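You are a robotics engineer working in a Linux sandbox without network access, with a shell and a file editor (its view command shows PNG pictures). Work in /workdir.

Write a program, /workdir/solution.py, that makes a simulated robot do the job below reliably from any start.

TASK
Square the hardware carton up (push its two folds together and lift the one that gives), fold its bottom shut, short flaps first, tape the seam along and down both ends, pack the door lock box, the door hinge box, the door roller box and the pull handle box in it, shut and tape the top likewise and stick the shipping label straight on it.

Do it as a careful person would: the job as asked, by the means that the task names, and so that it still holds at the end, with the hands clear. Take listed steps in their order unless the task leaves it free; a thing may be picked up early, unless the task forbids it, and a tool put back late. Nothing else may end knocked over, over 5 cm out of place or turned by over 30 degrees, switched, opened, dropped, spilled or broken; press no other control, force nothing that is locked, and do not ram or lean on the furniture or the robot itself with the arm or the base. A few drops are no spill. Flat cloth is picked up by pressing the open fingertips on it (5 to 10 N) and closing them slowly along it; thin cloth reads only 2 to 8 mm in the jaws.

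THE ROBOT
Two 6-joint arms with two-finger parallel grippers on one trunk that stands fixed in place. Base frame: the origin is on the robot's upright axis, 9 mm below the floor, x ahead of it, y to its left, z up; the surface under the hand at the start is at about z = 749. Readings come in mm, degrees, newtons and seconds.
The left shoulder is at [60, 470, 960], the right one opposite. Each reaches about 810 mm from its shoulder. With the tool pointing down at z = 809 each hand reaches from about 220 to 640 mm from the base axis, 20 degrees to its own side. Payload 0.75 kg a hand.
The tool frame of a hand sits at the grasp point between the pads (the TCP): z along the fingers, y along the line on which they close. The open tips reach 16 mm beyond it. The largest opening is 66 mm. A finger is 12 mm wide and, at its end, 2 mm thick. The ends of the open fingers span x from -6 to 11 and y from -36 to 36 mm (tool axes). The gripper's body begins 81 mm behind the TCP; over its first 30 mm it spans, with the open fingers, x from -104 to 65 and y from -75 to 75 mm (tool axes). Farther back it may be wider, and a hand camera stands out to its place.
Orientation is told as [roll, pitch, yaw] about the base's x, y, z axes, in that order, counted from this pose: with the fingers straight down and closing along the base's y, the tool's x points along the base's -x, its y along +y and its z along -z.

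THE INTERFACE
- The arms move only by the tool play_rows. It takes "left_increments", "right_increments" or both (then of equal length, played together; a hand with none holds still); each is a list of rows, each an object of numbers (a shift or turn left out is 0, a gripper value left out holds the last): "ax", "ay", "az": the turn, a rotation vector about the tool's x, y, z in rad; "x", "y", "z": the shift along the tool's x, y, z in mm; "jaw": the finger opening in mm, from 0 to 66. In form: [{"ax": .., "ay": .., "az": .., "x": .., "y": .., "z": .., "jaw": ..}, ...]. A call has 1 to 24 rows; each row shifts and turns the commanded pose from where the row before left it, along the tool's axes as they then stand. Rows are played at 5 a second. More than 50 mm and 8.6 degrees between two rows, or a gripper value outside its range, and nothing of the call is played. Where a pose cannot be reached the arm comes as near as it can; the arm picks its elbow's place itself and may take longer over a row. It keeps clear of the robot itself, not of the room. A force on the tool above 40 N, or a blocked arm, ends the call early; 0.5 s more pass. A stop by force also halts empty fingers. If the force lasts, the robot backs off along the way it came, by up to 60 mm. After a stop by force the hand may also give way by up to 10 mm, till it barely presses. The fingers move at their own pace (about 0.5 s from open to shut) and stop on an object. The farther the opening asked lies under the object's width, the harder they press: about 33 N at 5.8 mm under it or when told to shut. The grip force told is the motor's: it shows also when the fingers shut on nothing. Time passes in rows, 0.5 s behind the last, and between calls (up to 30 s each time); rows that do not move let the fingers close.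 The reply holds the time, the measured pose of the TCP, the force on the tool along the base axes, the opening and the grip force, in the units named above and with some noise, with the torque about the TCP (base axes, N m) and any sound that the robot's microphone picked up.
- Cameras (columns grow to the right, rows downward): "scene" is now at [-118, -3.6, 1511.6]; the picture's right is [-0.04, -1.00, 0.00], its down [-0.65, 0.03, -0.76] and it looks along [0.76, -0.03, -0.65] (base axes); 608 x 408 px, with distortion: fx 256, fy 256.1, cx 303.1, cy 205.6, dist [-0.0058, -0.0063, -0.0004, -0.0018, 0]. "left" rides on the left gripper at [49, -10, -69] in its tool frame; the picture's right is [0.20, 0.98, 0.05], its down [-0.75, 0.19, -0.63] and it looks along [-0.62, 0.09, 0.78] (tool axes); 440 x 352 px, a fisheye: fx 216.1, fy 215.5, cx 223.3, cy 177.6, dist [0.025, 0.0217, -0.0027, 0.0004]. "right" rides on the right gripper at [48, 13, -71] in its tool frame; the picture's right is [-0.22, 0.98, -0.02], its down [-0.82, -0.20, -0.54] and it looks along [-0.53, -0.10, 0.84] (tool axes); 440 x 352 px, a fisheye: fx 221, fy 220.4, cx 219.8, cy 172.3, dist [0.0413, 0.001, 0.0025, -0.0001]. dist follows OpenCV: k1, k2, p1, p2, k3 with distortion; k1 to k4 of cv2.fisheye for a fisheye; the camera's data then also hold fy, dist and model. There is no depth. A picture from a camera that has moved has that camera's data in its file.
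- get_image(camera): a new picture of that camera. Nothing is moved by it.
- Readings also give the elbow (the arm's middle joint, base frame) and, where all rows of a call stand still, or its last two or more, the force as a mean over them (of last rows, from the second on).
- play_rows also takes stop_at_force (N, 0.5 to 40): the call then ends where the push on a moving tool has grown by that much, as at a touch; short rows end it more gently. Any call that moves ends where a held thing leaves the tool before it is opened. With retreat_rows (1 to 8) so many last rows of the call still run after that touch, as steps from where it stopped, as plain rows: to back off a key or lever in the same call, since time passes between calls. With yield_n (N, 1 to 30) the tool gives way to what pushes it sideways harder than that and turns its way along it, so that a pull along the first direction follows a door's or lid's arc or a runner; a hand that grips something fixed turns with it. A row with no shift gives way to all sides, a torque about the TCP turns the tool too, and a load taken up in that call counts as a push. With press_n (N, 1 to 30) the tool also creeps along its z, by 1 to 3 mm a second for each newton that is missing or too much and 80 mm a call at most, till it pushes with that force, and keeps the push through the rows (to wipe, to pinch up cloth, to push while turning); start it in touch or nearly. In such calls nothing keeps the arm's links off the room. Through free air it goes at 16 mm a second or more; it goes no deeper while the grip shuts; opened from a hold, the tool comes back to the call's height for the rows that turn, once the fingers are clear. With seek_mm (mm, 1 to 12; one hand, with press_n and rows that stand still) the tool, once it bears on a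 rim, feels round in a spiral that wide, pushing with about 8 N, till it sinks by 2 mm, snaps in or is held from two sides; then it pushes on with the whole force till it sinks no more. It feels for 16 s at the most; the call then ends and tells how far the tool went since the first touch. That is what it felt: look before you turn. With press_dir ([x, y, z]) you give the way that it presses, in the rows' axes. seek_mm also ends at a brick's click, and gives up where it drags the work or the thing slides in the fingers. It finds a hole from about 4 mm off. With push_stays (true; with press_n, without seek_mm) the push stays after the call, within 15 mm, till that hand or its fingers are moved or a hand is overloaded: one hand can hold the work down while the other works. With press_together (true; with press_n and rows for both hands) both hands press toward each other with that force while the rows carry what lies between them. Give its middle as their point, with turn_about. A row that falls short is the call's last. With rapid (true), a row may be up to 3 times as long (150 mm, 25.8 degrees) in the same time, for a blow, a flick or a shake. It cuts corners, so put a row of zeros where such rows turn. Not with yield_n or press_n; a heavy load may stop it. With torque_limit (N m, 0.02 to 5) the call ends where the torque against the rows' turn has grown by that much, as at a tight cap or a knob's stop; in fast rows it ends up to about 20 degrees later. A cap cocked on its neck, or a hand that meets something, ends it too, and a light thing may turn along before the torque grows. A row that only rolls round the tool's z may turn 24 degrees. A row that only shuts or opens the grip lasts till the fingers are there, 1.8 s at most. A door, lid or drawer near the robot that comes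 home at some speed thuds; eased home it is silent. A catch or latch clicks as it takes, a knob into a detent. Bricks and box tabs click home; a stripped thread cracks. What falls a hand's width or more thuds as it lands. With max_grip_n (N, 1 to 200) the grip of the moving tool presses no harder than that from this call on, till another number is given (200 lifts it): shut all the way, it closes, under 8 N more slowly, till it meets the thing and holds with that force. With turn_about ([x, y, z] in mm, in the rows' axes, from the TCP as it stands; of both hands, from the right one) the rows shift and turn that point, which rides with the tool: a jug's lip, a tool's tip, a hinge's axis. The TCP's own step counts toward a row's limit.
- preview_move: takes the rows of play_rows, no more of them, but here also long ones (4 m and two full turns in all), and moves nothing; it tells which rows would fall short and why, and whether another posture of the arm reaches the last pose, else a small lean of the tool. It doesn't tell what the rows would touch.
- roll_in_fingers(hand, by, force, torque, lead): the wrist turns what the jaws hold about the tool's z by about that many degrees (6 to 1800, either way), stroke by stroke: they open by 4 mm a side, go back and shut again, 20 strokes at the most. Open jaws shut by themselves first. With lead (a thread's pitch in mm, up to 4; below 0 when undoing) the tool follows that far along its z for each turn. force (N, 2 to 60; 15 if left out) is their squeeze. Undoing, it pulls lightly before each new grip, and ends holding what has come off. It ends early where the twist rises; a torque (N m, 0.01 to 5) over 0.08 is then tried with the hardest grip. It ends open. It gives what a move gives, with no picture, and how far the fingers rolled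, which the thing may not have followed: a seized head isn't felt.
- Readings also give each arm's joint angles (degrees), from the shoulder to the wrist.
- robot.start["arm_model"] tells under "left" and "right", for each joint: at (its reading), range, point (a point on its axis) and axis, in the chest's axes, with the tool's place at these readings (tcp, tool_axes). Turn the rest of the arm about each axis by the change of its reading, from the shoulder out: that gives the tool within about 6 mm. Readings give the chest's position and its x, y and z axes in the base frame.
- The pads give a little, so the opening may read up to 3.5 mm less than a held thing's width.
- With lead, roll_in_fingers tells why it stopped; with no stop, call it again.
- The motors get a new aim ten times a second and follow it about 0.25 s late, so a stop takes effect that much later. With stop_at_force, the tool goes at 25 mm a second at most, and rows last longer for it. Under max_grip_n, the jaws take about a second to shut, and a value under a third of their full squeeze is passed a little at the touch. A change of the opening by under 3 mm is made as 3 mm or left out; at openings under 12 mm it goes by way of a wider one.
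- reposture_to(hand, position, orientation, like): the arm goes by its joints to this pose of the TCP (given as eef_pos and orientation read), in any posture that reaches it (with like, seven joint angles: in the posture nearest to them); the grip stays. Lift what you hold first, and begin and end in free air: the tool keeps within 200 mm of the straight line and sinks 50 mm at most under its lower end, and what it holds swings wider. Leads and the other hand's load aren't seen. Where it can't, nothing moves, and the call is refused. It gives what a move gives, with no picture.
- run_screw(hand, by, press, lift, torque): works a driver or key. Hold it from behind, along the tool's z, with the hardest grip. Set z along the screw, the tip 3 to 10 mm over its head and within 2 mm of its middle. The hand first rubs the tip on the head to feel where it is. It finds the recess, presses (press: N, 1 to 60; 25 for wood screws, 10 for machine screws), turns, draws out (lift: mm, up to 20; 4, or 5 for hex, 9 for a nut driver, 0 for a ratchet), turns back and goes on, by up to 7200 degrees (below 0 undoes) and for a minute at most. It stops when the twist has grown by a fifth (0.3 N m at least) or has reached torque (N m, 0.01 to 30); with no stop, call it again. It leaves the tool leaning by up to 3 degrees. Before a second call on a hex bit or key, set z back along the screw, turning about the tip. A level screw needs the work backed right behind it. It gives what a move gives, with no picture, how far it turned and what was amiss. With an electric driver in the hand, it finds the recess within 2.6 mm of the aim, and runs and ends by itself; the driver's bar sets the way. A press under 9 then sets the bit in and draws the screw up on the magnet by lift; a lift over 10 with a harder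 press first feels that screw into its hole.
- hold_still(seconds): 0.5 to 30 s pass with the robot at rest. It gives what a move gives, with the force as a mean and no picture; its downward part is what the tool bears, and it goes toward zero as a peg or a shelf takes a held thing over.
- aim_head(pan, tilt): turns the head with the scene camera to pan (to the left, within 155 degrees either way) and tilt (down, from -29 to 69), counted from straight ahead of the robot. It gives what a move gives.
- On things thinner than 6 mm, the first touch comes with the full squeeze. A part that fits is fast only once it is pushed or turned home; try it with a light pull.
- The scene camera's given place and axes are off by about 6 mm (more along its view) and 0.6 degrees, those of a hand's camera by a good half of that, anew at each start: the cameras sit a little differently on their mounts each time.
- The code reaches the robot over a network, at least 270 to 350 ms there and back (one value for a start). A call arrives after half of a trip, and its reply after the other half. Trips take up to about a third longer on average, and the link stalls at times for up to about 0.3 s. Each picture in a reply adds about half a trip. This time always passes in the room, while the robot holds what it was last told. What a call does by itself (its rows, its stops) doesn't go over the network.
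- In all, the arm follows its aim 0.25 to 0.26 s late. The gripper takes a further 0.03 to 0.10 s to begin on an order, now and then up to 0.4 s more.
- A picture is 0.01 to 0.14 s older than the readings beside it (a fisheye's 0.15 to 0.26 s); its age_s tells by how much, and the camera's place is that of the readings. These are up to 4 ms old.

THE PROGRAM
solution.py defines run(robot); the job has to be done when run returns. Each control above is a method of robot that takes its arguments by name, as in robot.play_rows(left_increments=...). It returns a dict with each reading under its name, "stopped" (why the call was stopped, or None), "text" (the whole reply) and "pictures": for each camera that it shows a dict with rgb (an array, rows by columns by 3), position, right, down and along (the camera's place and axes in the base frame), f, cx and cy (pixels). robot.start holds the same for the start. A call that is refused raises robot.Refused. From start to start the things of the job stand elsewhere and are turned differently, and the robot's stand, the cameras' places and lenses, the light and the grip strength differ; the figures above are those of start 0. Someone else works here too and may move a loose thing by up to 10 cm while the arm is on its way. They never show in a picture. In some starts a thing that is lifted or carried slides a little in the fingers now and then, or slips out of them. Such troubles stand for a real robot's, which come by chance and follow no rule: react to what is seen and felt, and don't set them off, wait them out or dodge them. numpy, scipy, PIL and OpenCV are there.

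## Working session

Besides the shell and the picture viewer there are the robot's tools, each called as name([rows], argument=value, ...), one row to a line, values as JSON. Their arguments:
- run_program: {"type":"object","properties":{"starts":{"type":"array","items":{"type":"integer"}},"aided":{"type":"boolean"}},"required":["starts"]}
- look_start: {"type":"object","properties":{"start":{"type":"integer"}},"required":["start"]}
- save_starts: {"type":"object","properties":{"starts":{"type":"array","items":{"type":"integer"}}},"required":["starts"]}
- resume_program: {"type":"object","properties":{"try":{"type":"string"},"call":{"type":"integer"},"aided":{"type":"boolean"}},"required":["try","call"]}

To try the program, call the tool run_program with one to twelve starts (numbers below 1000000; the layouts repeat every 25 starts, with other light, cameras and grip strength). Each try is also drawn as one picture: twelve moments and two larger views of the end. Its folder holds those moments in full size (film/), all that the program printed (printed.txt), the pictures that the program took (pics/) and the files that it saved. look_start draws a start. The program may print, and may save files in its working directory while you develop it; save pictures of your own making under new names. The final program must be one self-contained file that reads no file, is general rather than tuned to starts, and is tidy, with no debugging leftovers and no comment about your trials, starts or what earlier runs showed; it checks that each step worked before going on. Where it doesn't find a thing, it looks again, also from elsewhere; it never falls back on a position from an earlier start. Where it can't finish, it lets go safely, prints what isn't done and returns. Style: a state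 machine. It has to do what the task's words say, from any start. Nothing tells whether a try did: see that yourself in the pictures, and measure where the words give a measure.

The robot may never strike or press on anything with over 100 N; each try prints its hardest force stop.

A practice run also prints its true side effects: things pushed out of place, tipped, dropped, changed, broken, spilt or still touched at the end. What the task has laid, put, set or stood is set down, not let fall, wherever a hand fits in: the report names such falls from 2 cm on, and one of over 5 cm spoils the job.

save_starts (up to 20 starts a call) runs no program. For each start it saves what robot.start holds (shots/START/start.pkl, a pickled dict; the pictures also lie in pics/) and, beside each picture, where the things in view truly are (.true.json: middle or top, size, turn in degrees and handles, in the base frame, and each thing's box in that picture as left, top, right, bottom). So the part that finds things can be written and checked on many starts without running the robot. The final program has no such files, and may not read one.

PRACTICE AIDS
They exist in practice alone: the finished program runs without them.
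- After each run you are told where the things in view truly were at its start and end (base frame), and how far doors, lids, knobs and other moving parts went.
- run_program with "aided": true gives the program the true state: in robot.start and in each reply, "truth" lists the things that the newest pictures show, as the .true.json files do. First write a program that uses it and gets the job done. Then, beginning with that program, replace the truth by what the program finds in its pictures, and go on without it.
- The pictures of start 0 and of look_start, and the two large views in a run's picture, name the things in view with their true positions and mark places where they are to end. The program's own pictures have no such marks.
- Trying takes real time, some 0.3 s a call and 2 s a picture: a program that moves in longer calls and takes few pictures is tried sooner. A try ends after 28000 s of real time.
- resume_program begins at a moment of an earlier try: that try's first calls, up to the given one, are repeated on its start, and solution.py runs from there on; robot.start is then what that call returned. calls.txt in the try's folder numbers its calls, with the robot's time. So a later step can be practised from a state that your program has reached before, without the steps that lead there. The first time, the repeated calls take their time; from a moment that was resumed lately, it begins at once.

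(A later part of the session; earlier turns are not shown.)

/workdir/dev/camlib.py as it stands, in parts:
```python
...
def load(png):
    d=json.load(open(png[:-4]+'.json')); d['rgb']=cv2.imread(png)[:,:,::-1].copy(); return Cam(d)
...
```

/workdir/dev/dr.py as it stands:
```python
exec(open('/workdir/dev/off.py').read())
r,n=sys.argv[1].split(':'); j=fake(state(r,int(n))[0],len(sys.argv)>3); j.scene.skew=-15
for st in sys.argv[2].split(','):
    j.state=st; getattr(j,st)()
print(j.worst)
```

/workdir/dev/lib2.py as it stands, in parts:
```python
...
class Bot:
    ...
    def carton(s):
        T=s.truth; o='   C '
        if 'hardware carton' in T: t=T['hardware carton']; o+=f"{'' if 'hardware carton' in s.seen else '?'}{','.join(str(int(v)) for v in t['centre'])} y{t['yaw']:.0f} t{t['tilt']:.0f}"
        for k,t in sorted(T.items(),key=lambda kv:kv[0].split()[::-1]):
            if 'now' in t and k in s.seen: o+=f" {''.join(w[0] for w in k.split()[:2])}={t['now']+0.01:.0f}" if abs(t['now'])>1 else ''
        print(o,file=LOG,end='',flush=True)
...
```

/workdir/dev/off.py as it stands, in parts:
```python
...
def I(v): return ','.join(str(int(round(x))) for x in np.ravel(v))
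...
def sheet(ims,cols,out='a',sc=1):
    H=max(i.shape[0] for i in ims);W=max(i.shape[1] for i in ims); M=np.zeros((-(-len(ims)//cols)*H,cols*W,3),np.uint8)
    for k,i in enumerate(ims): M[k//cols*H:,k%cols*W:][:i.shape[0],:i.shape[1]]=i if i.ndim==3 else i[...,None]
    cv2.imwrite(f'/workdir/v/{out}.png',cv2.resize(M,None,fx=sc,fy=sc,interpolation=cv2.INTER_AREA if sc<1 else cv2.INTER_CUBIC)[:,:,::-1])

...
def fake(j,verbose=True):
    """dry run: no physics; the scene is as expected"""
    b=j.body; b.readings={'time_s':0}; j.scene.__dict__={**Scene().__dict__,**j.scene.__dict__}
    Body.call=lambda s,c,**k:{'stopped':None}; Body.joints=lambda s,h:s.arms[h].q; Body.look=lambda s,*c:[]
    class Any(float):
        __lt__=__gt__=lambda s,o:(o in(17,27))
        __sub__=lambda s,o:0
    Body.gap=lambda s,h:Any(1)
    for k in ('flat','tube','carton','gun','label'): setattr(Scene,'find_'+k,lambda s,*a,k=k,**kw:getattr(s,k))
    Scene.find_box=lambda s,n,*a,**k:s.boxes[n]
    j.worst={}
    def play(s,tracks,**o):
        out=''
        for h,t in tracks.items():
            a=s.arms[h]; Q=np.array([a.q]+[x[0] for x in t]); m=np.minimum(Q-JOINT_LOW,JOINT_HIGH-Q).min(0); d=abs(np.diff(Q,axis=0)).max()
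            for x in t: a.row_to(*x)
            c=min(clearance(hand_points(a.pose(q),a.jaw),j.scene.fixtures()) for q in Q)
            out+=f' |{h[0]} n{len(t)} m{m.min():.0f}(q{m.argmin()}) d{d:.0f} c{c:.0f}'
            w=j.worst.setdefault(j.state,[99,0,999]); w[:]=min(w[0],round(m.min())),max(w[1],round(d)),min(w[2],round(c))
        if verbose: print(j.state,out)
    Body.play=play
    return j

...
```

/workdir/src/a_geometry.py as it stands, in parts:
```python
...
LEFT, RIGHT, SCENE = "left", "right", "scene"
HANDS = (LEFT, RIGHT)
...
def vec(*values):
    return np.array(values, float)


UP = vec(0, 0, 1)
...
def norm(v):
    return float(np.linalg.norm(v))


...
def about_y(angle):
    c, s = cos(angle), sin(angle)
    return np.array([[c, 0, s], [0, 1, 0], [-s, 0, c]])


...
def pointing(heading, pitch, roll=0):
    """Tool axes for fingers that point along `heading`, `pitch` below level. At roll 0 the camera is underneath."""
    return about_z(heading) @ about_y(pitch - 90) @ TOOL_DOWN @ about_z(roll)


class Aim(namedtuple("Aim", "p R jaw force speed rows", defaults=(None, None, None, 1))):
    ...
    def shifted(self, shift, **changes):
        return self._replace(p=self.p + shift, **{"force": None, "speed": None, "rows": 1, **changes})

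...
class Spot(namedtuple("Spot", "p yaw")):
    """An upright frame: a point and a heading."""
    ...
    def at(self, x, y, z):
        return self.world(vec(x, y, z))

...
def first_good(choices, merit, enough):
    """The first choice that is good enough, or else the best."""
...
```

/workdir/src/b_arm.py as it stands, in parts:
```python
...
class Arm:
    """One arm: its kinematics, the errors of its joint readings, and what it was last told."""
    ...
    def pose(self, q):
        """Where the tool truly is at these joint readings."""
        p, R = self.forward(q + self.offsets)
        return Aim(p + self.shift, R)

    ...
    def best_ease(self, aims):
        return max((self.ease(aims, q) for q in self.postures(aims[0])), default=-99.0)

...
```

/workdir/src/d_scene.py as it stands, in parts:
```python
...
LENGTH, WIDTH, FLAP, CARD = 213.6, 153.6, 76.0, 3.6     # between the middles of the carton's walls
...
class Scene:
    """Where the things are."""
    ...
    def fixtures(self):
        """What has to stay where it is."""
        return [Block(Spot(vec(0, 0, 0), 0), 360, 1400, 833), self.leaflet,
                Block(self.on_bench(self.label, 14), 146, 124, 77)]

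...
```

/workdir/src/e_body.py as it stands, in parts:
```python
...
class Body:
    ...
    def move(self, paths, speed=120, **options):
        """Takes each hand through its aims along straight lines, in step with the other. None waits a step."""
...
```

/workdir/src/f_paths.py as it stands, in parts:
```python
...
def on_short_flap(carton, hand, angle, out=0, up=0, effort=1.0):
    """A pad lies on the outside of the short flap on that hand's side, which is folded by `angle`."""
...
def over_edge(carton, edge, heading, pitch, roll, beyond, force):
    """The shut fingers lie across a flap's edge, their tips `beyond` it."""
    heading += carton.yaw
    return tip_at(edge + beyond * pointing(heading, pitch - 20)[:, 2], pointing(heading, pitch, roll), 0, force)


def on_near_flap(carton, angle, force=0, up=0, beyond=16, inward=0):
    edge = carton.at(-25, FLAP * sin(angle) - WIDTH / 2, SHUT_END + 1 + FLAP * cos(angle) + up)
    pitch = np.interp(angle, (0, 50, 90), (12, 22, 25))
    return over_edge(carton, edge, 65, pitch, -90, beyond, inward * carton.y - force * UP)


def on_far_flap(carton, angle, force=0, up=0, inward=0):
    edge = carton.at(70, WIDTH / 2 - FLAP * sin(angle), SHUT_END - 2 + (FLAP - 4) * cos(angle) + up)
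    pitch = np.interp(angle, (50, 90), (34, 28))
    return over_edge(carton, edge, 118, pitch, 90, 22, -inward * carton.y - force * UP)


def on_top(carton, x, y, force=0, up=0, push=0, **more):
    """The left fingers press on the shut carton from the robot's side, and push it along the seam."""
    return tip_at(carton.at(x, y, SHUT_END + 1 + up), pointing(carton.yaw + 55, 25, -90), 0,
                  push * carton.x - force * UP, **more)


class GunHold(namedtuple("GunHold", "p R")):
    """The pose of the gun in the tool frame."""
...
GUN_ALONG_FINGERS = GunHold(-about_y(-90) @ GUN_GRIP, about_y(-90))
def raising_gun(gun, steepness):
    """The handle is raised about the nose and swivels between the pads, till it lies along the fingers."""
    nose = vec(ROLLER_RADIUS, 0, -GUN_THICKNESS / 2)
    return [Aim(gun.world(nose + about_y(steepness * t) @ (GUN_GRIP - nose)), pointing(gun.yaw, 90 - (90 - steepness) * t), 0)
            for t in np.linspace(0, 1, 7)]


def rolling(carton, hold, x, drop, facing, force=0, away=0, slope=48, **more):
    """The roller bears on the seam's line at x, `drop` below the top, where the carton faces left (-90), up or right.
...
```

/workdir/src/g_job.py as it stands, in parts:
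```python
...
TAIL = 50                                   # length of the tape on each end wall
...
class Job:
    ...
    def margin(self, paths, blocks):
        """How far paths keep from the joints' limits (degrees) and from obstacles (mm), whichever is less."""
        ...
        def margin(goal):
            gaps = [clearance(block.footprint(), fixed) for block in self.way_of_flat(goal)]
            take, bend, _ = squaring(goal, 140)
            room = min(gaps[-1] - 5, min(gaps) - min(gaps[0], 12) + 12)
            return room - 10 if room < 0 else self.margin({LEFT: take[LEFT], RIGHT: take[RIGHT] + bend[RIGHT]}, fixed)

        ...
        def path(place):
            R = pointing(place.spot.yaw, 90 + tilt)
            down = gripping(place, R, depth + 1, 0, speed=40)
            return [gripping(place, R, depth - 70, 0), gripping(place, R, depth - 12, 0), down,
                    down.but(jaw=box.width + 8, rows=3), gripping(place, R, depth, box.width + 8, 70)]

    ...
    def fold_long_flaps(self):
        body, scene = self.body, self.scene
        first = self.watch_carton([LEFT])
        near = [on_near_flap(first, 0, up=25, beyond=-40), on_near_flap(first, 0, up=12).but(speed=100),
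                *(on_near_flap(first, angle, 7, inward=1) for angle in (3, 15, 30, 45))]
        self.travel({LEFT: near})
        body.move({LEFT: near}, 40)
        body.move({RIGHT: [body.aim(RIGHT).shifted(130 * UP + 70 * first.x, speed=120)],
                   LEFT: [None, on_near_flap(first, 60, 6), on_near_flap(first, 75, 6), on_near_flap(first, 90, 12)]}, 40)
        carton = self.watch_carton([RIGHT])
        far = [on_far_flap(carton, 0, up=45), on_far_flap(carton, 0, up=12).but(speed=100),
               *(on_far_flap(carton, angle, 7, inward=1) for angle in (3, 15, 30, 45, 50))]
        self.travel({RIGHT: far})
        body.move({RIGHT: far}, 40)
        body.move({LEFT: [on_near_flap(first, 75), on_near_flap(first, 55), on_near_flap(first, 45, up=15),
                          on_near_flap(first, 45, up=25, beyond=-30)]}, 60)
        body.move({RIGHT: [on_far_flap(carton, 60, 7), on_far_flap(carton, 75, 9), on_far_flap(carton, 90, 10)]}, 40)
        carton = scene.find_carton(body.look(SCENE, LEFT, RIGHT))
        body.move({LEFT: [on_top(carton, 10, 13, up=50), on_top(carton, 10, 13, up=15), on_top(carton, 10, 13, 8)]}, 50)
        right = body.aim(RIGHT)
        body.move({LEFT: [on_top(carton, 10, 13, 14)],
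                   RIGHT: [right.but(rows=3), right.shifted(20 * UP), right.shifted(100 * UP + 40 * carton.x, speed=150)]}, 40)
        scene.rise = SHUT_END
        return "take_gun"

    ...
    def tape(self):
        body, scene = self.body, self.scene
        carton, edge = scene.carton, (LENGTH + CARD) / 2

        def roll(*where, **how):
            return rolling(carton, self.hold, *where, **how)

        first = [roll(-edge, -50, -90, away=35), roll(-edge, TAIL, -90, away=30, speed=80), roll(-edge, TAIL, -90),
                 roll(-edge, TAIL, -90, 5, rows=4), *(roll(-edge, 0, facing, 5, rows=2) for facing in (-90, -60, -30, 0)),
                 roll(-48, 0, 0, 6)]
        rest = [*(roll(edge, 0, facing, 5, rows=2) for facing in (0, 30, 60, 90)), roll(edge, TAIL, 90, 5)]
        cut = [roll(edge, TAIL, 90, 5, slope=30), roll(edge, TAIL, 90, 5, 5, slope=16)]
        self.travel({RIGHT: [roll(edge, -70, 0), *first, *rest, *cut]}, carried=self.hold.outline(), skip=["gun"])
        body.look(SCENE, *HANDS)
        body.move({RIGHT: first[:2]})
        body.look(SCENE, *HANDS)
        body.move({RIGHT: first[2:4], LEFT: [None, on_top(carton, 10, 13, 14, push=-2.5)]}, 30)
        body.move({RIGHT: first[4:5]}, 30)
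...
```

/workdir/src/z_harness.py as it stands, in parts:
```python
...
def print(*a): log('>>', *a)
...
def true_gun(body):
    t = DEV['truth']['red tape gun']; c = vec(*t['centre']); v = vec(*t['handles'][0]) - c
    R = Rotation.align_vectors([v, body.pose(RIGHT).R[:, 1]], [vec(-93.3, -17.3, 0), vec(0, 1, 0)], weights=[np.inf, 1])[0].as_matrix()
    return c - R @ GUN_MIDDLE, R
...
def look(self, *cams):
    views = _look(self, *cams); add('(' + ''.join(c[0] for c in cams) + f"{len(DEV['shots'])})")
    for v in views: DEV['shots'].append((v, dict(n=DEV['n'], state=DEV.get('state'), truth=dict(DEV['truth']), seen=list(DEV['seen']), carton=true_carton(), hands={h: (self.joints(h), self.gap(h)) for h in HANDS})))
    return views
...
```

View /workdir/v/a.png

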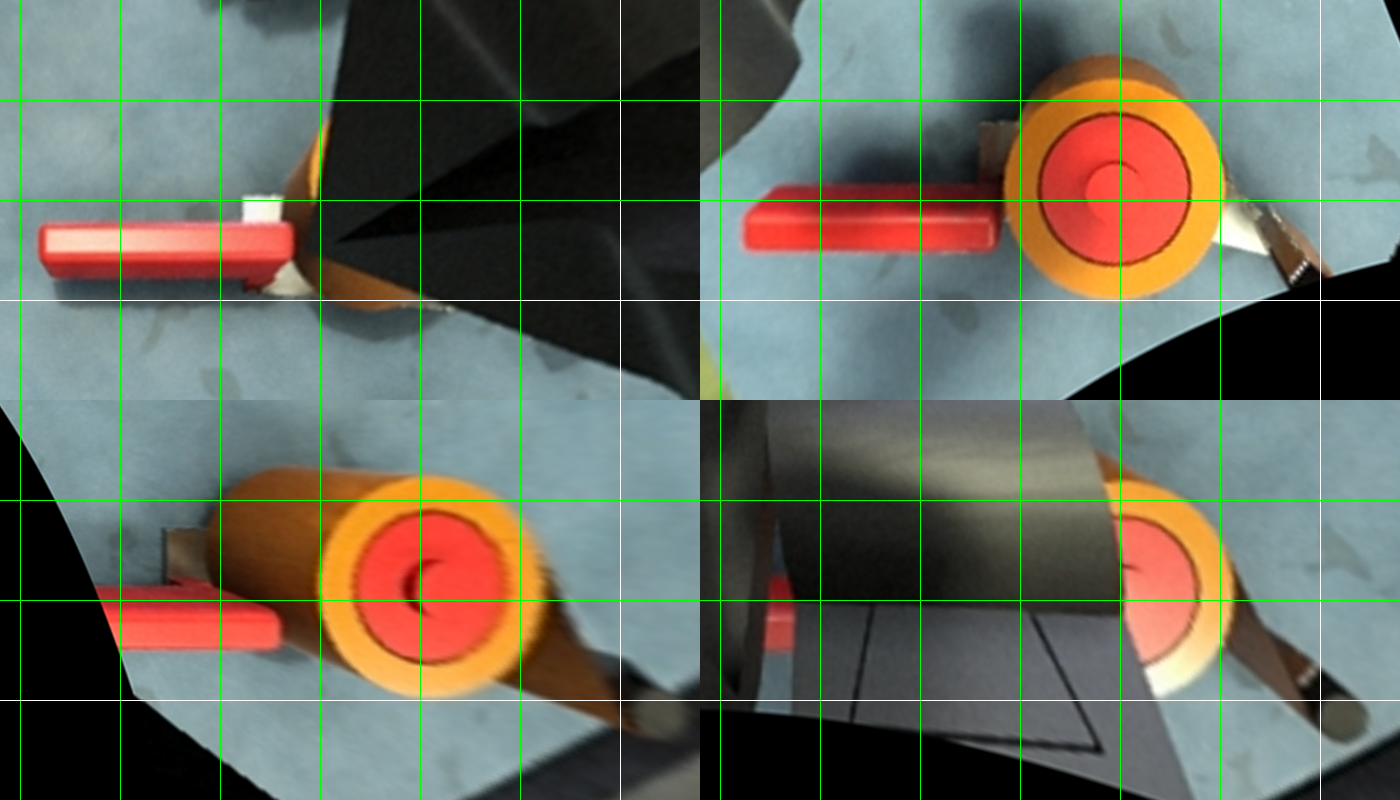

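```bash
cd /workdir && cat > ed <<'E'
#!/usr/bin/env python3
"""ed FILE <<< 'old\n=>\nnew\n====\nold...'"""
import sys,glob
f=glob.glob(f'/workdir/src/{sys.argv[1]}_*.py')[0] if len(sys.argv[1])<3 else sys.argv[1]; s=open(f).read()
for blk in sys.stdin.read().rstrip('\n').split('\n====\n'):
    a,b=(blk+'\n').split('\n=>\n'); b=b[:-1]
    if '\n...\n' in a:
        h,t=a.split('\n...\n'); assert s.count(h)==1,(s.count(h),h); i=s.index(h); j=s.index(t,i+len(h))+len(t); s=s[:i]+b+s[j:]
    else:
        assert s.count(a)==1,(s.count(a),a); s=s.replace(a,b)
open(f,'w').write(s)
E
chmod +x ed; ./ed f <<'E'
    pitch = np.interp(angle, (0, 50, 90), (12, 22, 25))
    return over_edge(carton, edge, 65, pitch, -90, beyond, inward * carton.y - force * UP)
=>
    heading, pitch = np.interp(angle, (45, 90), (65, 73)), np.interp(angle, (0, 50, 90), (12, 22, 31))
    return over_edge(carton, edge, heading, pitch, -90, beyond, inward * carton.y - force * UP)
====
    edge = carton.at(70, WIDTH / 2
=>
    edge = carton.at(82, WIDTH / 2
====
    return over_edge(carton, edge, 118, pitch, 90, 22,
=>
    return over_edge(carton, edge, np.interp(angle, (50, 90), (118, 125)), pitch, 90, 22,
====
pointing(carton.yaw + 55, 25, -90), 0,
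=>
pointing(carton.yaw + 65, 36, -90), 0,
E
sed -i 's/on_top(carton, 10, 13/on_top(carton, 0, 11/g; s/roll(-48, 0, 0, 6)/roll(-82, 0, 0, 9)/' src/g_job.py
./mk resume=063_start5:101 extra=truth away until=turn_over && python3 dev/dr.py 063_start5:101 fold_long_flaps,take_gun,tape,put_gun_back
```

```text
{'fold_long_flaps': [28, 10, 129], 'take_gun': [43, 6, 82], 'tape': [8, 10, 105], 'put_gun_back': [32, 5, 82]}
```

resume_program(try="063_start5", call=101, aided=true)

```text
start 5: the program ran to its end; ended at 290 s after 31 calls; force stops 0; side effects: hp carton back bottom is still touched; hp gun is still touched; hp carton front bottom is still touched; picture: runs/064_start5/film.png
truly, at the start (base frame, mm): door lock box middle [633.0, 101.0, 768.0], turned -165.0 degrees; hardware carton inside top [397.0, 149.0, 828.0], turned -115.0 degrees; door hinge box middle [649.0, 233.0, 765.0], turned -65.0 degrees; door roller box middle [395.0, 355.0, 769.0], turned 97.0 degrees; pull handle box middle [326.0, 415.0, 764.0], turned 83.0 degrees; shipping label middle [549.0, -227.0, 825.0], turned -107.0 degrees; hardware carton back wall middle [373.0, -6.0, 761.0], turned to 178.0 degrees (shut 90.0, open 0.0); hardware carton back top flap middle [454.0, -43.0, 761.0], turned to 0.0 degrees (shut 90.0, open 0.0); hardware carton back bottom flap middle [293.0, 32.0, 761.0], turned to 0.0 degrees (shut 90.0, open 0.0); hardware carton left bottom flap middle [373.0, 193.0, 758.0], turned to 0.0 degrees (shut 90.0, open 0.0); hardware carton front bottom flap middle [357.0, 168.0, 752.0], turned to 0.0 degrees (shut 90.0, open 0.0); hardware carton left wall middle [450.0, 157.0, 758.0], turned to 2.0 degrees (shut 90.0, open 0.0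); hardware carton front top flap middle [517.0, 92.0, 752.0], turned to 0.0 degrees (shut 90.0, open 0.0); hardware carton left top flap middle [527.0, 121.0, 758.0], turned to 0.0 degrees (shut 90.0, open 0.0); label feeder middle [574.0, -235.0, 787.0], turned -107.0 degrees; red tape gun middle [476.0, -419.0, 779.0], turned -27.0 degrees
truly, at the end (base frame, mm): hardware carton middle [341.0, 66.0, 877.0], turned -94.0 degrees; hardware carton inside top [418.0, 60.0, 921.0], turned -94.0 degrees; pull handle box middle [326.0, 415.0, 764.0], turned 83.0 degrees; shipping label middle [549.0, -227.0, 825.0], turned -107.0 degrees; hardware carton back bottom flap middle [457.0, 63.0, 926.0], turned to 89.9 degrees (shut 90.0, open 0.0); hardware carton front bottom flap middle [380.0, 63.0, 928.0], turned to 88.4 degrees (shut 90.0, open 0.0); hardware carton right bottom flap middle [412.0, -5.0, 923.0], turned to 89.7 degrees (shut 90.0, open 0.0); hardware carton back wall middle [495.0, 61.0, 875.0], turned to 87.7 degrees (shut 90.0, open 0.0); red tape gun middle [449.0, 5.0, 1109.0], turned 114.0 degrees; hardware carton right wall middle [410.0, -43.0, 876.0], turned to 92.3 degrees (shut 90.0, open 0.0); hardware carton right top flap middle [409.0, -43.0, 791.0], turned to -0.0 degrees (shut 90.0, open 0.0); label feeder middle [574.0, -235.0, 787.0], turned -107.0 degrees; leaflet middle [807.0, -36.0, 883.0], turned -90.0 degrees
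truly, parts that move: hardware carton back wall turns from 90 (shut) to 0 (open) degrees: 178 at the start, 76.6 to 178 on the way, 87.7 at the end; hardware carton back top flap turns from 90 (shut) to 0 (open) degrees: 0 at the start, -0.1 to 1.6 on the way, 1.6 at the end; hardware carton back bottom flap turns from 90 (shut) to 0 (open) degrees: 0 at the start, 0 to 90.3 on the way, 89.9 at the end; hardware carton left bottom flap turns from 90 (shut) to 0 (open) degrees: 0 at the start, 0 to 139.5 on the way, 90 at the end; hardware carton front bottom flap turns from 90 (shut) to 0 (open) degrees: 0 at the start, 0 to 90.3 on the way, 88.4 at the end; hardware carton left wall turns from 90 (shut) to 0 (open) degrees: 2 at the start, 2 to 103.4 on the way, 92.2 at the end; hardware carton front top flap turns from 90 (shut) to 0 (open) degrees: 0 at the start, -1.5 to 1.7 on the way, -1.5 at the end; hardware carton left top flap turns from 90 (shut) to 0 (open) degrees: 0 at the start, 0 to 0 on the way, 0 at the end
```

```bash
cd /workdir && ./lg 064 '#' 220
```

```text
--- 064_start5
 #102 |l 292,176,1053 C 398,41,876 y-95 w91 lb=84 rb=102 bt=2 (sl0)
 #105 |l 288,92,1024 C 398,41,876 y-95 w91 lb=84 rb=101
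 #106 |l 392,59,984 C 397,40,876 y-96 w92 fb=45 lb=84 rb=101
 #107 |l 415,60,926 f-4,9,14 |r 388,-90,1049 C 398,40,876 y-96 w92 fb=90 lb=90 rb=90
 #108 |r 304,-102,1051 (sr2)
 #111 |r 485,-42,1038
 #112 |r 426,-38,972 e-2,-2,4 C 399,40,876 y-96 w92 bb=52 fb=90 lb=90 rb=90
 #113 |l 351,83,1009 C 397,42,876 y-96 w92 bb=54 fb=53 lb=89 rb=89
 #114 |r 411,-32,928 e2,-1,5 f-1,-2,17 C 398,42,876 y-96 w92 bb=90 fb=89 lb=90 rb=90 (slr4)
 #118 |l 409,42,929 f-1,-1,12 C 398,42,876 y-96 w92 bb=90 fb=89 rb=90
 #119 |l 409,42,929 f-2,1,16 |r 406,-70,1021 C 398,42,876 y-96 w92 bb=90 fb=88 rb=90
 == take_gun @119 t=260
 #120 |r 385,-393,874 (sr7)
 #123 |r 383,-395,760 e0,-4,-3 g22.1 G-236,-26,-3 a-90 z779
 #124 |r 492,-448,945 g22.1 G-16,-30,252 a-3 z774
 #125 |r 493,-448,945 g21.6 G-14,-31,252 a-2 z773
 #126 |r 493,-447,1036 g21.6 G52,-31,250 a14 z823
 == tape @126 t=280
 #127 |r 376,-208,1182 e3,-1,-1 g21.6 G51,-31,249 a14 R99,-44,126 (slr9)
 #131 |r 477,-57,1167 e76,-109,117 dq17 f15,8,6 g29.6 STOP stopped in row 12 (right hand): the arm was blocked; the commanded pose is now the measured one C 417,62,876 y-94 w92 bb=90 fb=89 rb=90 [tape 446,7,1110 y115 
 in tape / 546, in move / 526, in play / path>.Setback: stopped in row 12 (right hand): the arm was blocked; the commanded pose is now the measured one
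 == end t=287 cpu=1
```

```bash
cd /workdir && ./ed g <<'E'
        return max((raising_gun(gun, steepness) for steepness in (50, 58, 66)),
                   key=lambda aims: min(self.margin({RIGHT: aims}, self.scene.fixtures()), 10))
=>
        return first_good((raising_gun(gun, steepness) for steepness in (76, 70, 64, 56, 48)),
                          lambda aims: self.margin({RIGHT: [*aims, aims[-1].shifted(40 * UP)]}, self.scene.fixtures()), 8)
====
        body.move({RIGHT: [rise[-1].shifted(90 * UP)]}, 70)
=>
        body.move({RIGHT: [rise[-1].shifted(40 * UP)]}, 70)
====
[top.shifted(90 * UP), top, *sink]
=>
[top.shifted(40 * UP), top, *sink]
====
        body.look(SCENE, *HANDS)
        body.move({RIGHT: first[:2]})
=>
        self.hold = scene.find_hold(body.look(SCENE, *HANDS), body.pose(RIGHT), self.hold)
        first, rest, cut = stages()
        body.move({RIGHT: first[:2]})
====
        first = [roll(-edge, -50, -90, away=35)
...
slope=16)]
=>
        def stages():
            first = [roll(-edge, -50, -90, away=35), roll(-edge, TAIL, -90, away=30, speed=80), roll(-edge, TAIL, -90),
                     roll(-edge, TAIL, -90, 5, rows=4), *(roll(-edge, 0, facing, 5, rows=2) for facing in (-90, -60, -30, 0)),
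                     roll(-82, 0, 0, 9)]
            rest = [*(roll(edge, 0, facing, 5, rows=2) for facing in (0, 30, 60, 90)), roll(edge, TAIL, 90, 5)]
            cut = [roll(edge, TAIL, 90, 5, slope=30), roll(edge, TAIL, 90, 5, 5, slope=16)]
            return first, rest, cut

        first, rest, cut = stages()
E
cat >> dev/truth.py <<'E'
def _hold(self, views, t, hold):
    r, G = true_gun(DEV['job'].body); return GunHold(t.R.T @ (r - t.p), t.R.T @ G)
Scene.find_hold = _hold
E
sed -i "s/    Scene.find_box=lambda s,n,\*a,\*\*k:s.boxes\[n\]/    Scene.find_box=lambda s,n,*a,**k:s.boxes[n]; Scene.find_hold=lambda s,v,t,h:h/" dev/off.py
./mk resume=064_start5:119 extra=truth away until=turn_over && python3 dev/dr.py 064_start5:119 take_gun,tape,put_gun_back
```

```text
{'take_gun': [39, 6, 82], 'tape': [10, 10, 106], 'put_gun_back': [33, 4, 82]}
```

resume_program(try="064_start5", call=119, aided=true)

```text
start 5: the program ran to its end; ended at 350 s after 44 calls; force stops 0; side effects: none; picture: runs/065_start5/film.png
truly, at the start (base frame, mm): door lock box middle [633.0, 101.0, 768.0], turned -165.0 degrees; hardware carton inside top [397.0, 149.0, 828.0], turned -115.0 degrees; door hinge box middle [649.0, 233.0, 765.0], turned -65.0 degrees; door roller box middle [395.0, 355.0, 769.0], turned 97.0 degrees; pull handle box middle [326.0, 415.0, 764.0], turned 83.0 degrees; shipping label middle [549.0, -227.0, 825.0], turned -107.0 degrees; hardware carton back wall middle [373.0, -6.0, 761.0], turned to 178.0 degrees (shut 90.0, open 0.0); hardware carton back top flap middle [454.0, -43.0, 761.0], turned to 0.0 degrees (shut 90.0, open 0.0); hardware carton back bottom flap middle [293.0, 32.0, 761.0], turned to 0.0 degrees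 (shut 90.0, open 0.0); hardware carton left bottom flap middle [373.0, 193.0, 758.0], turned to 0.0 degrees (shut 90.0, open 0.0); hardware carton front bottom flap middle [357.0, 168.0, 752.0], turned to 0.0 degrees (shut 90.0, open 0.0); hardware carton left wall middle [450.0, 157.0, 758.0], turned to 2.0 degrees (shut 90.0, open 0.0); hardware carton front top flap middle [517.0, 92.0, 752.0], turned to 0.0 degrees (shut 90.0, open 0.0); hardware carton left top flap middle [527.0, 121.0, 758.0], turned to 0.0 degrees (shut 90.0, open 0.0); label feeder middle [574.0, -235.0, 787.0], turned -107.0 degrees; red tape gun middle [476.0, -419.0, 779.0], turned -27.0 degrees
truly, at the end (base frame, mm): hardware carton middle [249.0, 81.0, 876.0], turned -124.0 degrees; door lock box middle [508.0, 466.0, 768.0], turned -178.0 degrees; door hinge box middle [507.0, 357.0, 765.0], turned 0.0 degrees; door roller box middle [395.0, 355.0, 769.0], turned 97.0 degrees; pull handle box middle [326.0, 415.0, 764.0], turned 83.0 degrees; shipping label middle [549.0, -227.0, 825.0], turned -107.0 degrees; hardware carton right bottom flap middle [274.0, -22.0, 924.0], turned to 88.8 degrees (shut 90.0, open 0.0); hardware carton front bottom flap middle [275.0, 64.0, 950.0], turned to 53.2 degrees (shut 90.0, open 0.0); hardware carton back bottom flap middle [348.0, 7.0, 950.0], turned to 53.2 degrees (shut 90.0, open 0.0); hardware carton left bottom flap middle [348.0, 93.0, 924.0], turned to 88.8 degrees (shut 90.0, open 0.0); hardware carton right wall middle [252.0, -53.0, 876.0], turned to 87.4 degrees (shut 90.0, open 0.0); hardware carton left wall middle [371.0, 124.0, 876.0], turned to 87.4 degrees (shut 90.0, open 0.0); hardware carton back wall middle [373.0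, -10.0, 876.0], turned to 92.6 degrees (shut 90.0, open 0.0); hardware carton right top flap middle [251.0, -53.0, 792.0], turned to -0.0 degrees (shut 90.0, open 0.0); hardware carton left top flap middle [371.0, 124.0, 792.0], turned to 0.0 degrees (shut 90.0, open 0.0); hardware carton front top flap middle [250.0, 80.0, 788.0], turned to 1.9 degrees (shut 90.0, open 0.0)
truly, parts that move: hardware carton back wall turns from 90 (shut) to 0 (open) degrees: 178 at the start, 87.6 to 178 on the way, 92.6 at the end; hardware carton back top flap turns from 90 (shut) to 0 (open) degrees: 0 at the start, 0 to 4.7 on the way, 0.1 at the end; hardware carton back bottom flap turns from 90 (shut) to 0 (open) degrees: 0 at the start, 0 to 90.4 on the way, 53.2 at the end; hardware carton left bottom flap turns from 90 (shut) to 0 (open) degrees: 0 at the start, 0 to 90.1 on the way, 88.8 at the end; hardware carton front bottom flap turns from 90 (shut) to 0 (open) degrees: 0 at the start, 0 to 90.3 on the way, 53.2 at the end; hardware carton left wall turns from 90 (shut) to 0 (open) degrees: 2 at the start, 2 to 92.4 on the way, 87.4 at the end; hardware carton front top flap turns from 90 (shut) to 0 (open) degrees: 0 at the start, -0.2 to 3.8 on the way, 1.9 at the end; hardware carton left top flap turns from 90 (shut) to 0 (open) degrees: 0 at the start, 0 to 0 on the way, 0 at the end
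```

```bash
cd /workdir && ./lg 065 '#' 220
```

```text
--- 065_start5
 #120 |r 385,-392,874 C 398,43,876 y-96 w92 bb=90 fb=88 lb=90 rb=90 bt=3 (sr0)
 #123 |r 384,-394,761 e0,-3,-2 g22.1 C 397,43,876 y-96 w92 bb=90 fb=88 lb=90 rb=90 bt=3 G-235,-28,-1 a-90 z779
 #124 |r 579,-493,980 e-1,-1,-3 f-13,0,-5 g22.1 C 398,43,876 y-96 w92 bb=90 fb=88 lb=90 rb=90 bt=3 G-47,-32,246 a-10 z767
 #125 |r 579,-492,980 e-1,-1,-3 f-13,0,-5 g21.6 G-45,-33,246 a-9 z767
 #126 |r 582,-492,1021 f-12,0,-9 g21.6 G-46,-34,246 a-10 z809
 == tape @126 t=280
 #127 |r 376,-207,1182 e3,0,-1 g21.6 C 397,43,876 y-96 w92 bb=90 fb=88 lb=90 rb=90 bt=3 G-47,-38,245 a-10 R105,52,125 (slr2)
 #131 |r 397,38,1063 e7,-3,4 f10,11,0 g21.8 C 397,42,876 y-96 w92 bb=90 fb=88 rb=90 G-62,-38,242 a-14 R-149,28,8 (slr5)
 #135 |l 400,35,929 e-9,-6,-1 f-5,-3,15 |r 390,11,1057 e3,0,-3 f10,18,-5 g22.4 C 389,35,876 y-97 w92 bb=90 fb=88 rb=90 ft=4 G-74,-12,241 a-16 R-146,38,18
 #136 |r 400,-2,1106 e13,-14,-3 f-12,-9,-11 g21.6 C 390,31,876 y-99 w92 bb=90 fb=89 rb=90 G-60,-31,245 a-13 R-121,35,48
 #137 |l 400,35,929 e-8,-7,-1 f-3,-1,17 |r 384,-30,1107 e2,-3,-14 f12,12,3 g22.6 C 391,31,876 y-99 w92 bb=90 fb=89 rb=90 G-80,-8,242 a-18 R-106,37,64
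 #138 |l 344,44,929 e-2,-3,-1 f0,-4,17 C 319,26,876 y-127 w87 bb=90 fb=88 rb=90 ft=3 G-69,-28,244 a-15 R-98,94,43 (slr8)
 #142 |r 366,-222,1111 e2,-5,-11 g21.6 C 319,26,876 y-127 w87 bb=90 fb=88 lb=90 rb=90 ft=3 G-114,-37,224 a-26 R103,145,52
 #143 |l 343,44,929 e-2,-3,-1 f2,0,15 |r 359,-218,1111 e-4,11,1 g21.6 C 318,26,876 y-127 w87 bb=90 fb=88 lb=90 rb=90 ft=3 G-114,-39,224 a-26 R90,139,62
 #144 |r 358,-219,1062 e-5,10,2 g21.6 G-112,-37,226 a-26 R89,135,13
 #145 |r 364,-151,1103 e-5,15,5 f-8,-6,-10 g21.8 G-111,-38,225 a-26 R77,140,20
 #146 |r 367,-98,1118 e-8,17,5 f-11,-11,-13 g21.8 G-112,-39,223 a-26 R73,140,21 (slr11)
 #150 |r 364,-237,1186 g21.8 G-112,-39,225 a-26 R175,146,97
 #151 |l 338,67,988 C 315,33,876 y-125 w87 bb=53 fb=53 lb=89 rb=89 ft=2 G-112,-40,225 a-26 R182,150,98
 == put_gun_back @151 t=325
 #152 |r 582,-495,1024 e2,-4,2 g21.8 G-48,-32,251 a-10 z808
 #153 |r 581,-497,983 e1,-6,0 g21.6 G-50,-31,251 a-11 z768
 #154 |r 392,-399,802 e0,-4,-1 g22.6 G-236,-39,50 a-79 z776
 #155 |r 384,-395,764 e1,-4,1 g22.4 G-238,-42,-8 a-93 z788
 #156 |r 384,-391,874 (sr14)
 == check_tape @158 t=340
 #159 |l 292,176,1054 |r 305,-102,1053 C 311,36,876 y-124 w87 bb=53 fb=53 lb=89 rb=89 ft=2 (slr16)
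 == turn_over @162 t=346
 == end t=346 cpu=1
```

```bash
cd /workdir && grep -n "^ROLLER\|^def ghold\|^def gframe\|^def gat" -A2 runs/038_start7/solution.py | cut -c1-220; grep -v "^RESUME" runs/038_start7/solution.py | sed -n '/^def main/,$p' | tail -22 | cut -c1-260; tr -s ' ' < runs/038_start7/log.txt | cut -c1-170 | tail -22; ls runs/041_start7/pics/*.png runs/038_start7/pics/*.png | xargs -n1 basename | tr '\n' ' '
```

```text
78:ROLLER=V(141,-50,0)
79:def gframe(h,beta):
80-    t=hd(h+90); gx=-UP*cs(beta)-t*sn(beta); gz=-hd(h); return np.c_[gx,np.cross(gz,gx),gz]
81-def okq(q,m=0): return bool(np.all(q>=QLO+m) and np.all(q<=QHI-m))
--
205:ROLLER=V(141,-50,0)
206-def gunpose(b,H='right'):
207-    t=b.truth['red tape gun']; c=V(*t['centre']); v=V(*t['handles'][0])-c; y=b.pose(H)[1][:,1]
--
307:def ghold(phi,flip=1,gx=-49): return V(gx,-17,0)-ROLLER,frame([sn(phi),0,-cs(phi)],x=-flip*V(cs(phi),0,sn(phi)))
308:def gat(c,G,hold,jaw=None,F=None):
309-    if F is not None: F=np.r_[F,np.cross(-G@hold[0]/1000,F)]
310-    return (c+G@hold[0],G@hold[1],jaw,F)
def main(b):
    H='right'; cart=standing(b); news(b); hold=ghold(41.5,1,-55); hold[0][1]-=4; be=0; c,yaw,X,Y=cart
    def go(pts,be=0,**k):
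        b.play([{H:gat(c+X*(x+8)+UP*z+Y*6,gframe(yaw+90,be),hold,None,X*fx+UP*fz)} for x,z,fx,fz in pts],speed=30,**k); glog(b,cart); clog(b)
    b.repost('left',c-X*230-Y*10+UP*40,aim(yaw+10,15,180))
    go([(20,65,0,-6),(-50,65,0,-6)]); go([(-105,65,0,-6)]); b.pic('scene','left')
    go([(-125,58,0,0),(-138,40,0,0)],4); b.pic('left')
    go([(-138,10,0,0)],6); b.pic('left')
    go([(-138,-15,0,0)],8); b.pic('scene','left')
    go([(-128,-15,1,0)],8); b.pic('left')
    go([(-140,-40,0,0)],8); b.pic('scene','left')

 #88 |r 376,-16,1137 e4,-5,0 P-1,1,-5 g21.8 <<heard: rip, rip>> R -42,5,65 b-2 side2 steer-1 C [370. -23. 876.] y-71 bb=90 fb=90 lb=90 rb=90 lw=88
 #89 |r 355,38,1135 e1,-2,-2 P0,0,-5 g21.8 <<heard: rip>> R -100,1,64 b-2 side2 steer-0 C [365. -18. 879.] y-71 up[ 0.6 -10. 0.3] bb=90 fb=90 lb=90 rb=90 lw=88 [pic90s] [
 #92 |r 339,85,1107 e1,1,-7 P-1,-1,6 g21.8 <<heard: rip>> R -136,1,33 b2 side2 steer-0 C [374. -28. 876.] y-71 bb=90 fb=90 lb=90 rb=90 lw=88 [pic93l]
 #94 |r 331,94,1082 e-5,4,-2 P-1,-3,3 g21.8 <<heard: snap>> R -144,-2,9 b3 side2 steer0 C [376. -36. 876.] y-70 bb=90 fb=90 lb=90 rb=90 lw=88 [pic95l]
 #96 |r 332,98,1056 e-1,1,-4 P-2,-3,5 g21.8 R -138,-0,-19 b6 side2 steer-0 C [386. -72. 876.] y-70 bb=90 fb=90 lb=90 rb=90 lw=88 [pic97s] [pic98l]
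 #99 |r 344,85,1043 e8,-3,-17 P-2,-3,7 g21.8 R -114,2,-32 b8 side4 steer-1 C [ 396. -101. 876.] y-72 bb=90 fb=90 lb=90 rb=90 bt=1 lw=88 [pic100l]
 #101 |r 332,98,1024 e-1,-2,-11 P-1,-2,6 g21.8 R -134,-2,-52 b7 side3 steer-0 C [ 396. -103. 876.] y-73 bb=90 fb=90 lb=90 rb=90 bt=1 lw=88 [pic102s] [pic103l]
117_left.png 121_scene.png 122_left.png 124_left.png 126_left.png 128_scene.png 129_left.png 131_left.png 133_scene.png 134_left.png 123_scene.png 125_scene.png 128_scene.png 131_scene.png 132_left.png 
```

```bash
cd /workdir && for r in 036 037; do grep -v "^RESUME" runs/${r}_start7/solution.py | tac | sed '/^def main/q' | tac | cut -c1-240;  tr -s ' ' < runs/${r}_start7/log.txt | cut -c1-150 | tail -11; done; python3 - <<'E'
exec(open('/workdir/dev/off.py').read())
f=['038_start7/pics/117_left','038_start7/pics/122_left','038_start7/pics/124_left','038_start7/pics/126_left','038_start7/pics/131_left','041_start7/pics/132_left']
sheet([cv2.imread(f'/workdir/runs/{x}.png')[:,:,::-1] for x in f],3)
E
```

```text
def main(b):
    H='right'; cart=standing(b); news(b); hold=gunhold(b); be=0
    def go(us,F,out=0,be=0,**k): b.play([{H:roll(cart,hold,u,be,out=out,F=F)} for u in us],speed=25,**k); glog(b,cart); clog(b)
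    go([-42],0,5); go([-42,-42,-42],6); go([-25],6); go([-5],6); b.pic('scene')
    go([0,5,10,15,20,35],7); b.pic('scene','left'); go([75],8); b.pic('scene','left',H)

 #70 |r 420,-174,1072 e0,-1,-8 P-2,-1,5 g21.8 R 130,-7,1 b0 side2 steer-0 C [370. -25. 876.] y-71 bb=90 fb=90 lb=90 rb=90 lw=88 rw=88
 #71 |r 411,-157,1074 e-7,11,-5 P-2,3,1 g22.9 <<heard: rip>> R 122,-4,1 b4 side0 steer-0 C [370. -25. 876.] y-71 bb=90 fb=90 lb=90 rb=90 lw=88 rw=88
 #72 |r 411,-154,1087 e-8,14,-10 P-4,1,5 g23.2 <<heard: rip>> R 120,-4,14 b4 side0 steer0 C [370. -25. 876.] y-71 bb=90 fb=90 lb=90 rb=90 lw=88 rw=88
 #73 |r 410,-155,1109 e-8,14,-8 P-3,2,3 g23.4 <<heard: rip>> R 120,-3,36 b4 side-0 steer0 C [370. -25. 876.] y-71 bb=90 fb=90 lb=90 rb=90 lw=88 rw=88 
 #75 |r 413,-152,1111 e3,-10,-23 P0,2,0 g21.8 R 121,-7,35 b5 side2 steer-1 C [370. -25. 876.] y-71 bb=90 fb=90 lb=90 rb=90 lw=88 rw=88 [pic76s] [pic77
 #78 |r 409,-124,1109 e12,-20,-25 P-2,3,-2 g23.4 <<heard: rip>> R 121,-4,31 b13 side2 steer-2 C [370. -25. 876.] y-71 bb=90 fb=90 lb=90 rb=90 lw=88 rw
def main(b):
    H='right'; cart=standing(b); news(b); hold=ghold(41.5,1,-55); hold[0][1]-=4; be=0; c,yaw,X,Y=cart
    def go(pts,be=0,**k):
        b.play([{H:gat(c+X*x+UP*z+Y*3,gframe(yaw+90,be),hold,None,X*fx+UP*fz)} for x,z,fx,fz in pts],speed=25,**k); glog(b,cart); clog(b)
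    go([(121,58,-4,5)]); go([(118,68,-4,5),(100,68,-3,3)]); b.pic('scene')
    go([(90,65,-3,-4),(55,65,-3,-5)]); b.pic('scene','left')
    p,R=b.cmd['left']; b.play([{'left':(p+UP*25,R)}],speed=25); clog(b); b.wait(3); clog(b); b.pic('scene')
    b.play([{'left':(p+UP*60-X*130,aim(yaw,30,180))}]); clog(b); b.pic('scene','left')

 #75 |r 417,-154,1136 e-5,14,6 P-2,1,1 g23.4 <<heard: rip>> R 107,6,64 b-0 side-1 steer0 C [370. -25. 876.] y-71 bb=90 fb=90 lb=90 rb=90 lw=88 rw=88
 #76 |r 406,-134,1140 e-10,15,0 P-2,-2,5 g21.8 R 63,-5,72 b-6 side1 steer0 C [370. -25. 876.] y-71 bb=90 fb=90 lb=90 rb=90 lw=88 rw=88 [pic77s]
 #78 |r 392,-95,1134 e-9,11,-3 P0,1,-3 g21.8 <<heard: rip, rip>> R 27,-8,65 b-5 side2 steer0 C [370. -25. 876.] y-71 bb=90 fb=90 lb=90 rb=90 lw=88 rw=
 #81 |l 358,1,963 e-2,0,-2 P0,1,3 g39.8 C [369. -24. 876.] y-71 bb=90 fb=90 lb=90 rb=90 lw=88 rw=88 C [369. -24. 876.] y-71 bb=90 fb=90 lb=90 rb=90 lw
 #84 |l 320,124,1000 e1,0,0 P-1,2,3 g39.8 C [369. -24. 876.] y-71 bb=90 fb=90 lb=90 rb=90 lw=88 rw=88 [pic85s] [pic86l]
```

View /workdir/v/a.png

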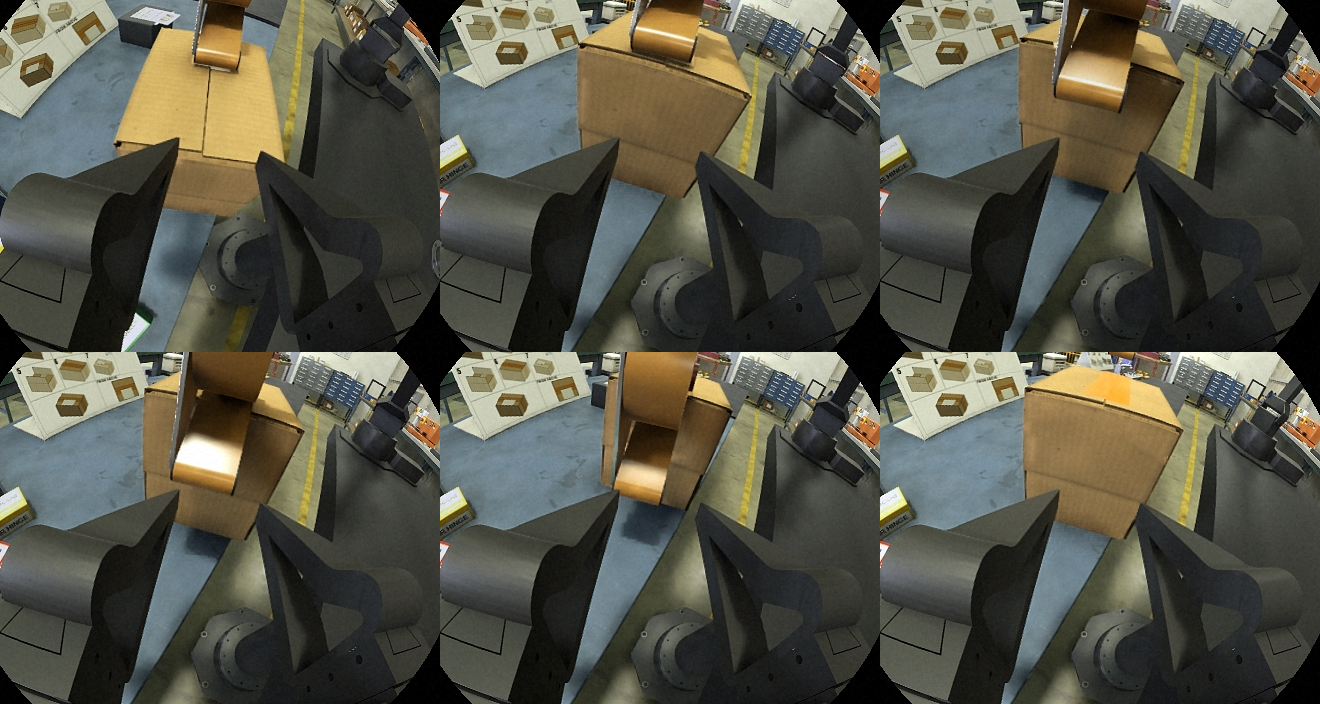

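```bash
cd /workdir && cat >> dev/off.py <<'E'

def layouts():
    import json
    L={}
    for d in glob.glob('/workdir/shots/*'):
        for f in glob.glob(d+'/pics/*.true.json'):
            for t in json.load(open(f))['things']: L.setdefault(int(os.path.basename(d))%25,{}).setdefault(t['name'],t)
    return dict(sorted(L.items()))
E
cat > /tmp/a.py <<'E'
exec(open('/workdir/dev/off.py').read())
print(' '.join(f"{k}:{I(T['label feeder']['centre'][:2])}/{T['label feeder']['yaw']+90:.0f}" for k,T in layouts().items() if 'label feeder' in T))
print(' '.join(f"{k}:{I(T['red tape gun']['centre'][:2])}/{T['red tape gun']['yaw']:.0f}" for k,T in layouts().items() if 'red tape gun' in T))
A={h:Arm(h) for h in HANDS}; e=(LENGTH+CARD)/2
def hold(phi,gx): R=about_y(-phi)@np.eye(3); R=about_y(phi-180); return GunHold(-R@vec(gx,33,0),R)
print(hold(90,-236),GUN_ALONG_FINGERS.p)
def reach(h,aims): return max(norm(a.p-200*a.R[:,2]-A[h].shoulder) for a in aims)
for cx,cy,yaw in ((400,0,-80),(400,-20,-80),(380,0,-80),(400,0,-70),(400,20,-70),(380,20,-70),(400,40,-60)):
    o=''
    for phi in (135,150,165):
        H=hold(phi,-226); r=[]
        for z in (876,802):
            c=Spot(vec(cx,cy,z),yaw); ro=lambda *a,**k:rolling(c,H,*a,**k)
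            P=[ro(-e,-20,-90,away=20,slope=30),ro(-e,50,-90,away=15,slope=12),ro(-e,50,-90,slope=10),ro(-e,0,-90,slope=25),ro(-e,0,0,slope=30),ro(e,0,0,slope=44),ro(e,50,90,slope=44),ro(e,50,90,slope=15)]
            r+=[f"{reach(RIGHT,P):.0f}/{A[RIGHT].best_ease(P):.0f}"]
        o+=f' |{phi} '+' '.join(r)
    f=[]
    for z in (876,802):
        c=Spot(vec(cx,cy,z),yaw)
        f+=[[A[h].best_ease([on_short_flap(c,h,0,40,45)]+[on_short_flap(c,h,a) for a in (0,60,124)]) for h in HANDS]+[A[LEFT].best_ease([on_near_flap(c,0,up=25,beyond=-40),on_near_flap(c,45),on_near_flap(c,90),on_top(c,0,11),on_top(c,0,-52)]),A[RIGHT].best_ease([on_far_flap(c,0,up=45),on_far_flap(c,50),on_far_flap(c,90)])]]
    print(cx,cy,yaw,o,'folds',I(np.min(f,0)))
E
python3 /tmp/a.py
```

```text
0:491,-199/12 1:545,-318/-19 2:593,-304/-1 3:626,-158/-10 4:591,-305/20 5:574,-235/-17 6:635,-395/-3 8:585,-202/-33 9:399,-284/-16 10:477,-305/29 11:613,-255/25 12:521,-277/22 13:612,-338/4 14:608,-213/6 16:485,-270/3 17:564,-194/-4 18:613,-267/7
3:432,-348/50 5:476,-419/-27 12:452,-480/-23 15:554,-476/82
GunHold(p=array([  0., -33., 236.]), R=array([[ 0.,  0., -1.],
       [ 0.,  1.,  0.],
       [ 1.,  0.,  0.]])) [  0. -33. 236.]
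400 0 -80  |135 634/-99 605/-6 |150 611/-99 585/1 |165 594/10 574/22 folds 16,12,32,2
400 -20 -80  |135 618/-99 587/6 |150 593/0 567/1 |165 576/11 555/23 folds 20,12,30,0
380 0 -80  |135 629/-99 599/3 |150 606/-99 580/1 |165 590/13 570/23 folds 17,12,33,4
400 0 -70  |135 608/-99 577/14 |150 579/3 552/-4 |165 558/3 536/18 folds 21,13,26,-2
400 20 -70  |135 625/-99 595/9 |150 597/1 570/-4 |165 576/3 555/18 folds 22,12,26,-3
380 20 -70  |135 620/-99 589/12 |150 592/-1 566/-2 |165 572/4 551/19 folds 20,12,24,-5
400 40 -60  |135 616/-99 586/17 |150 583/9 556/-1 |165 558/-0 537/12 folds 14,2,17,5
```

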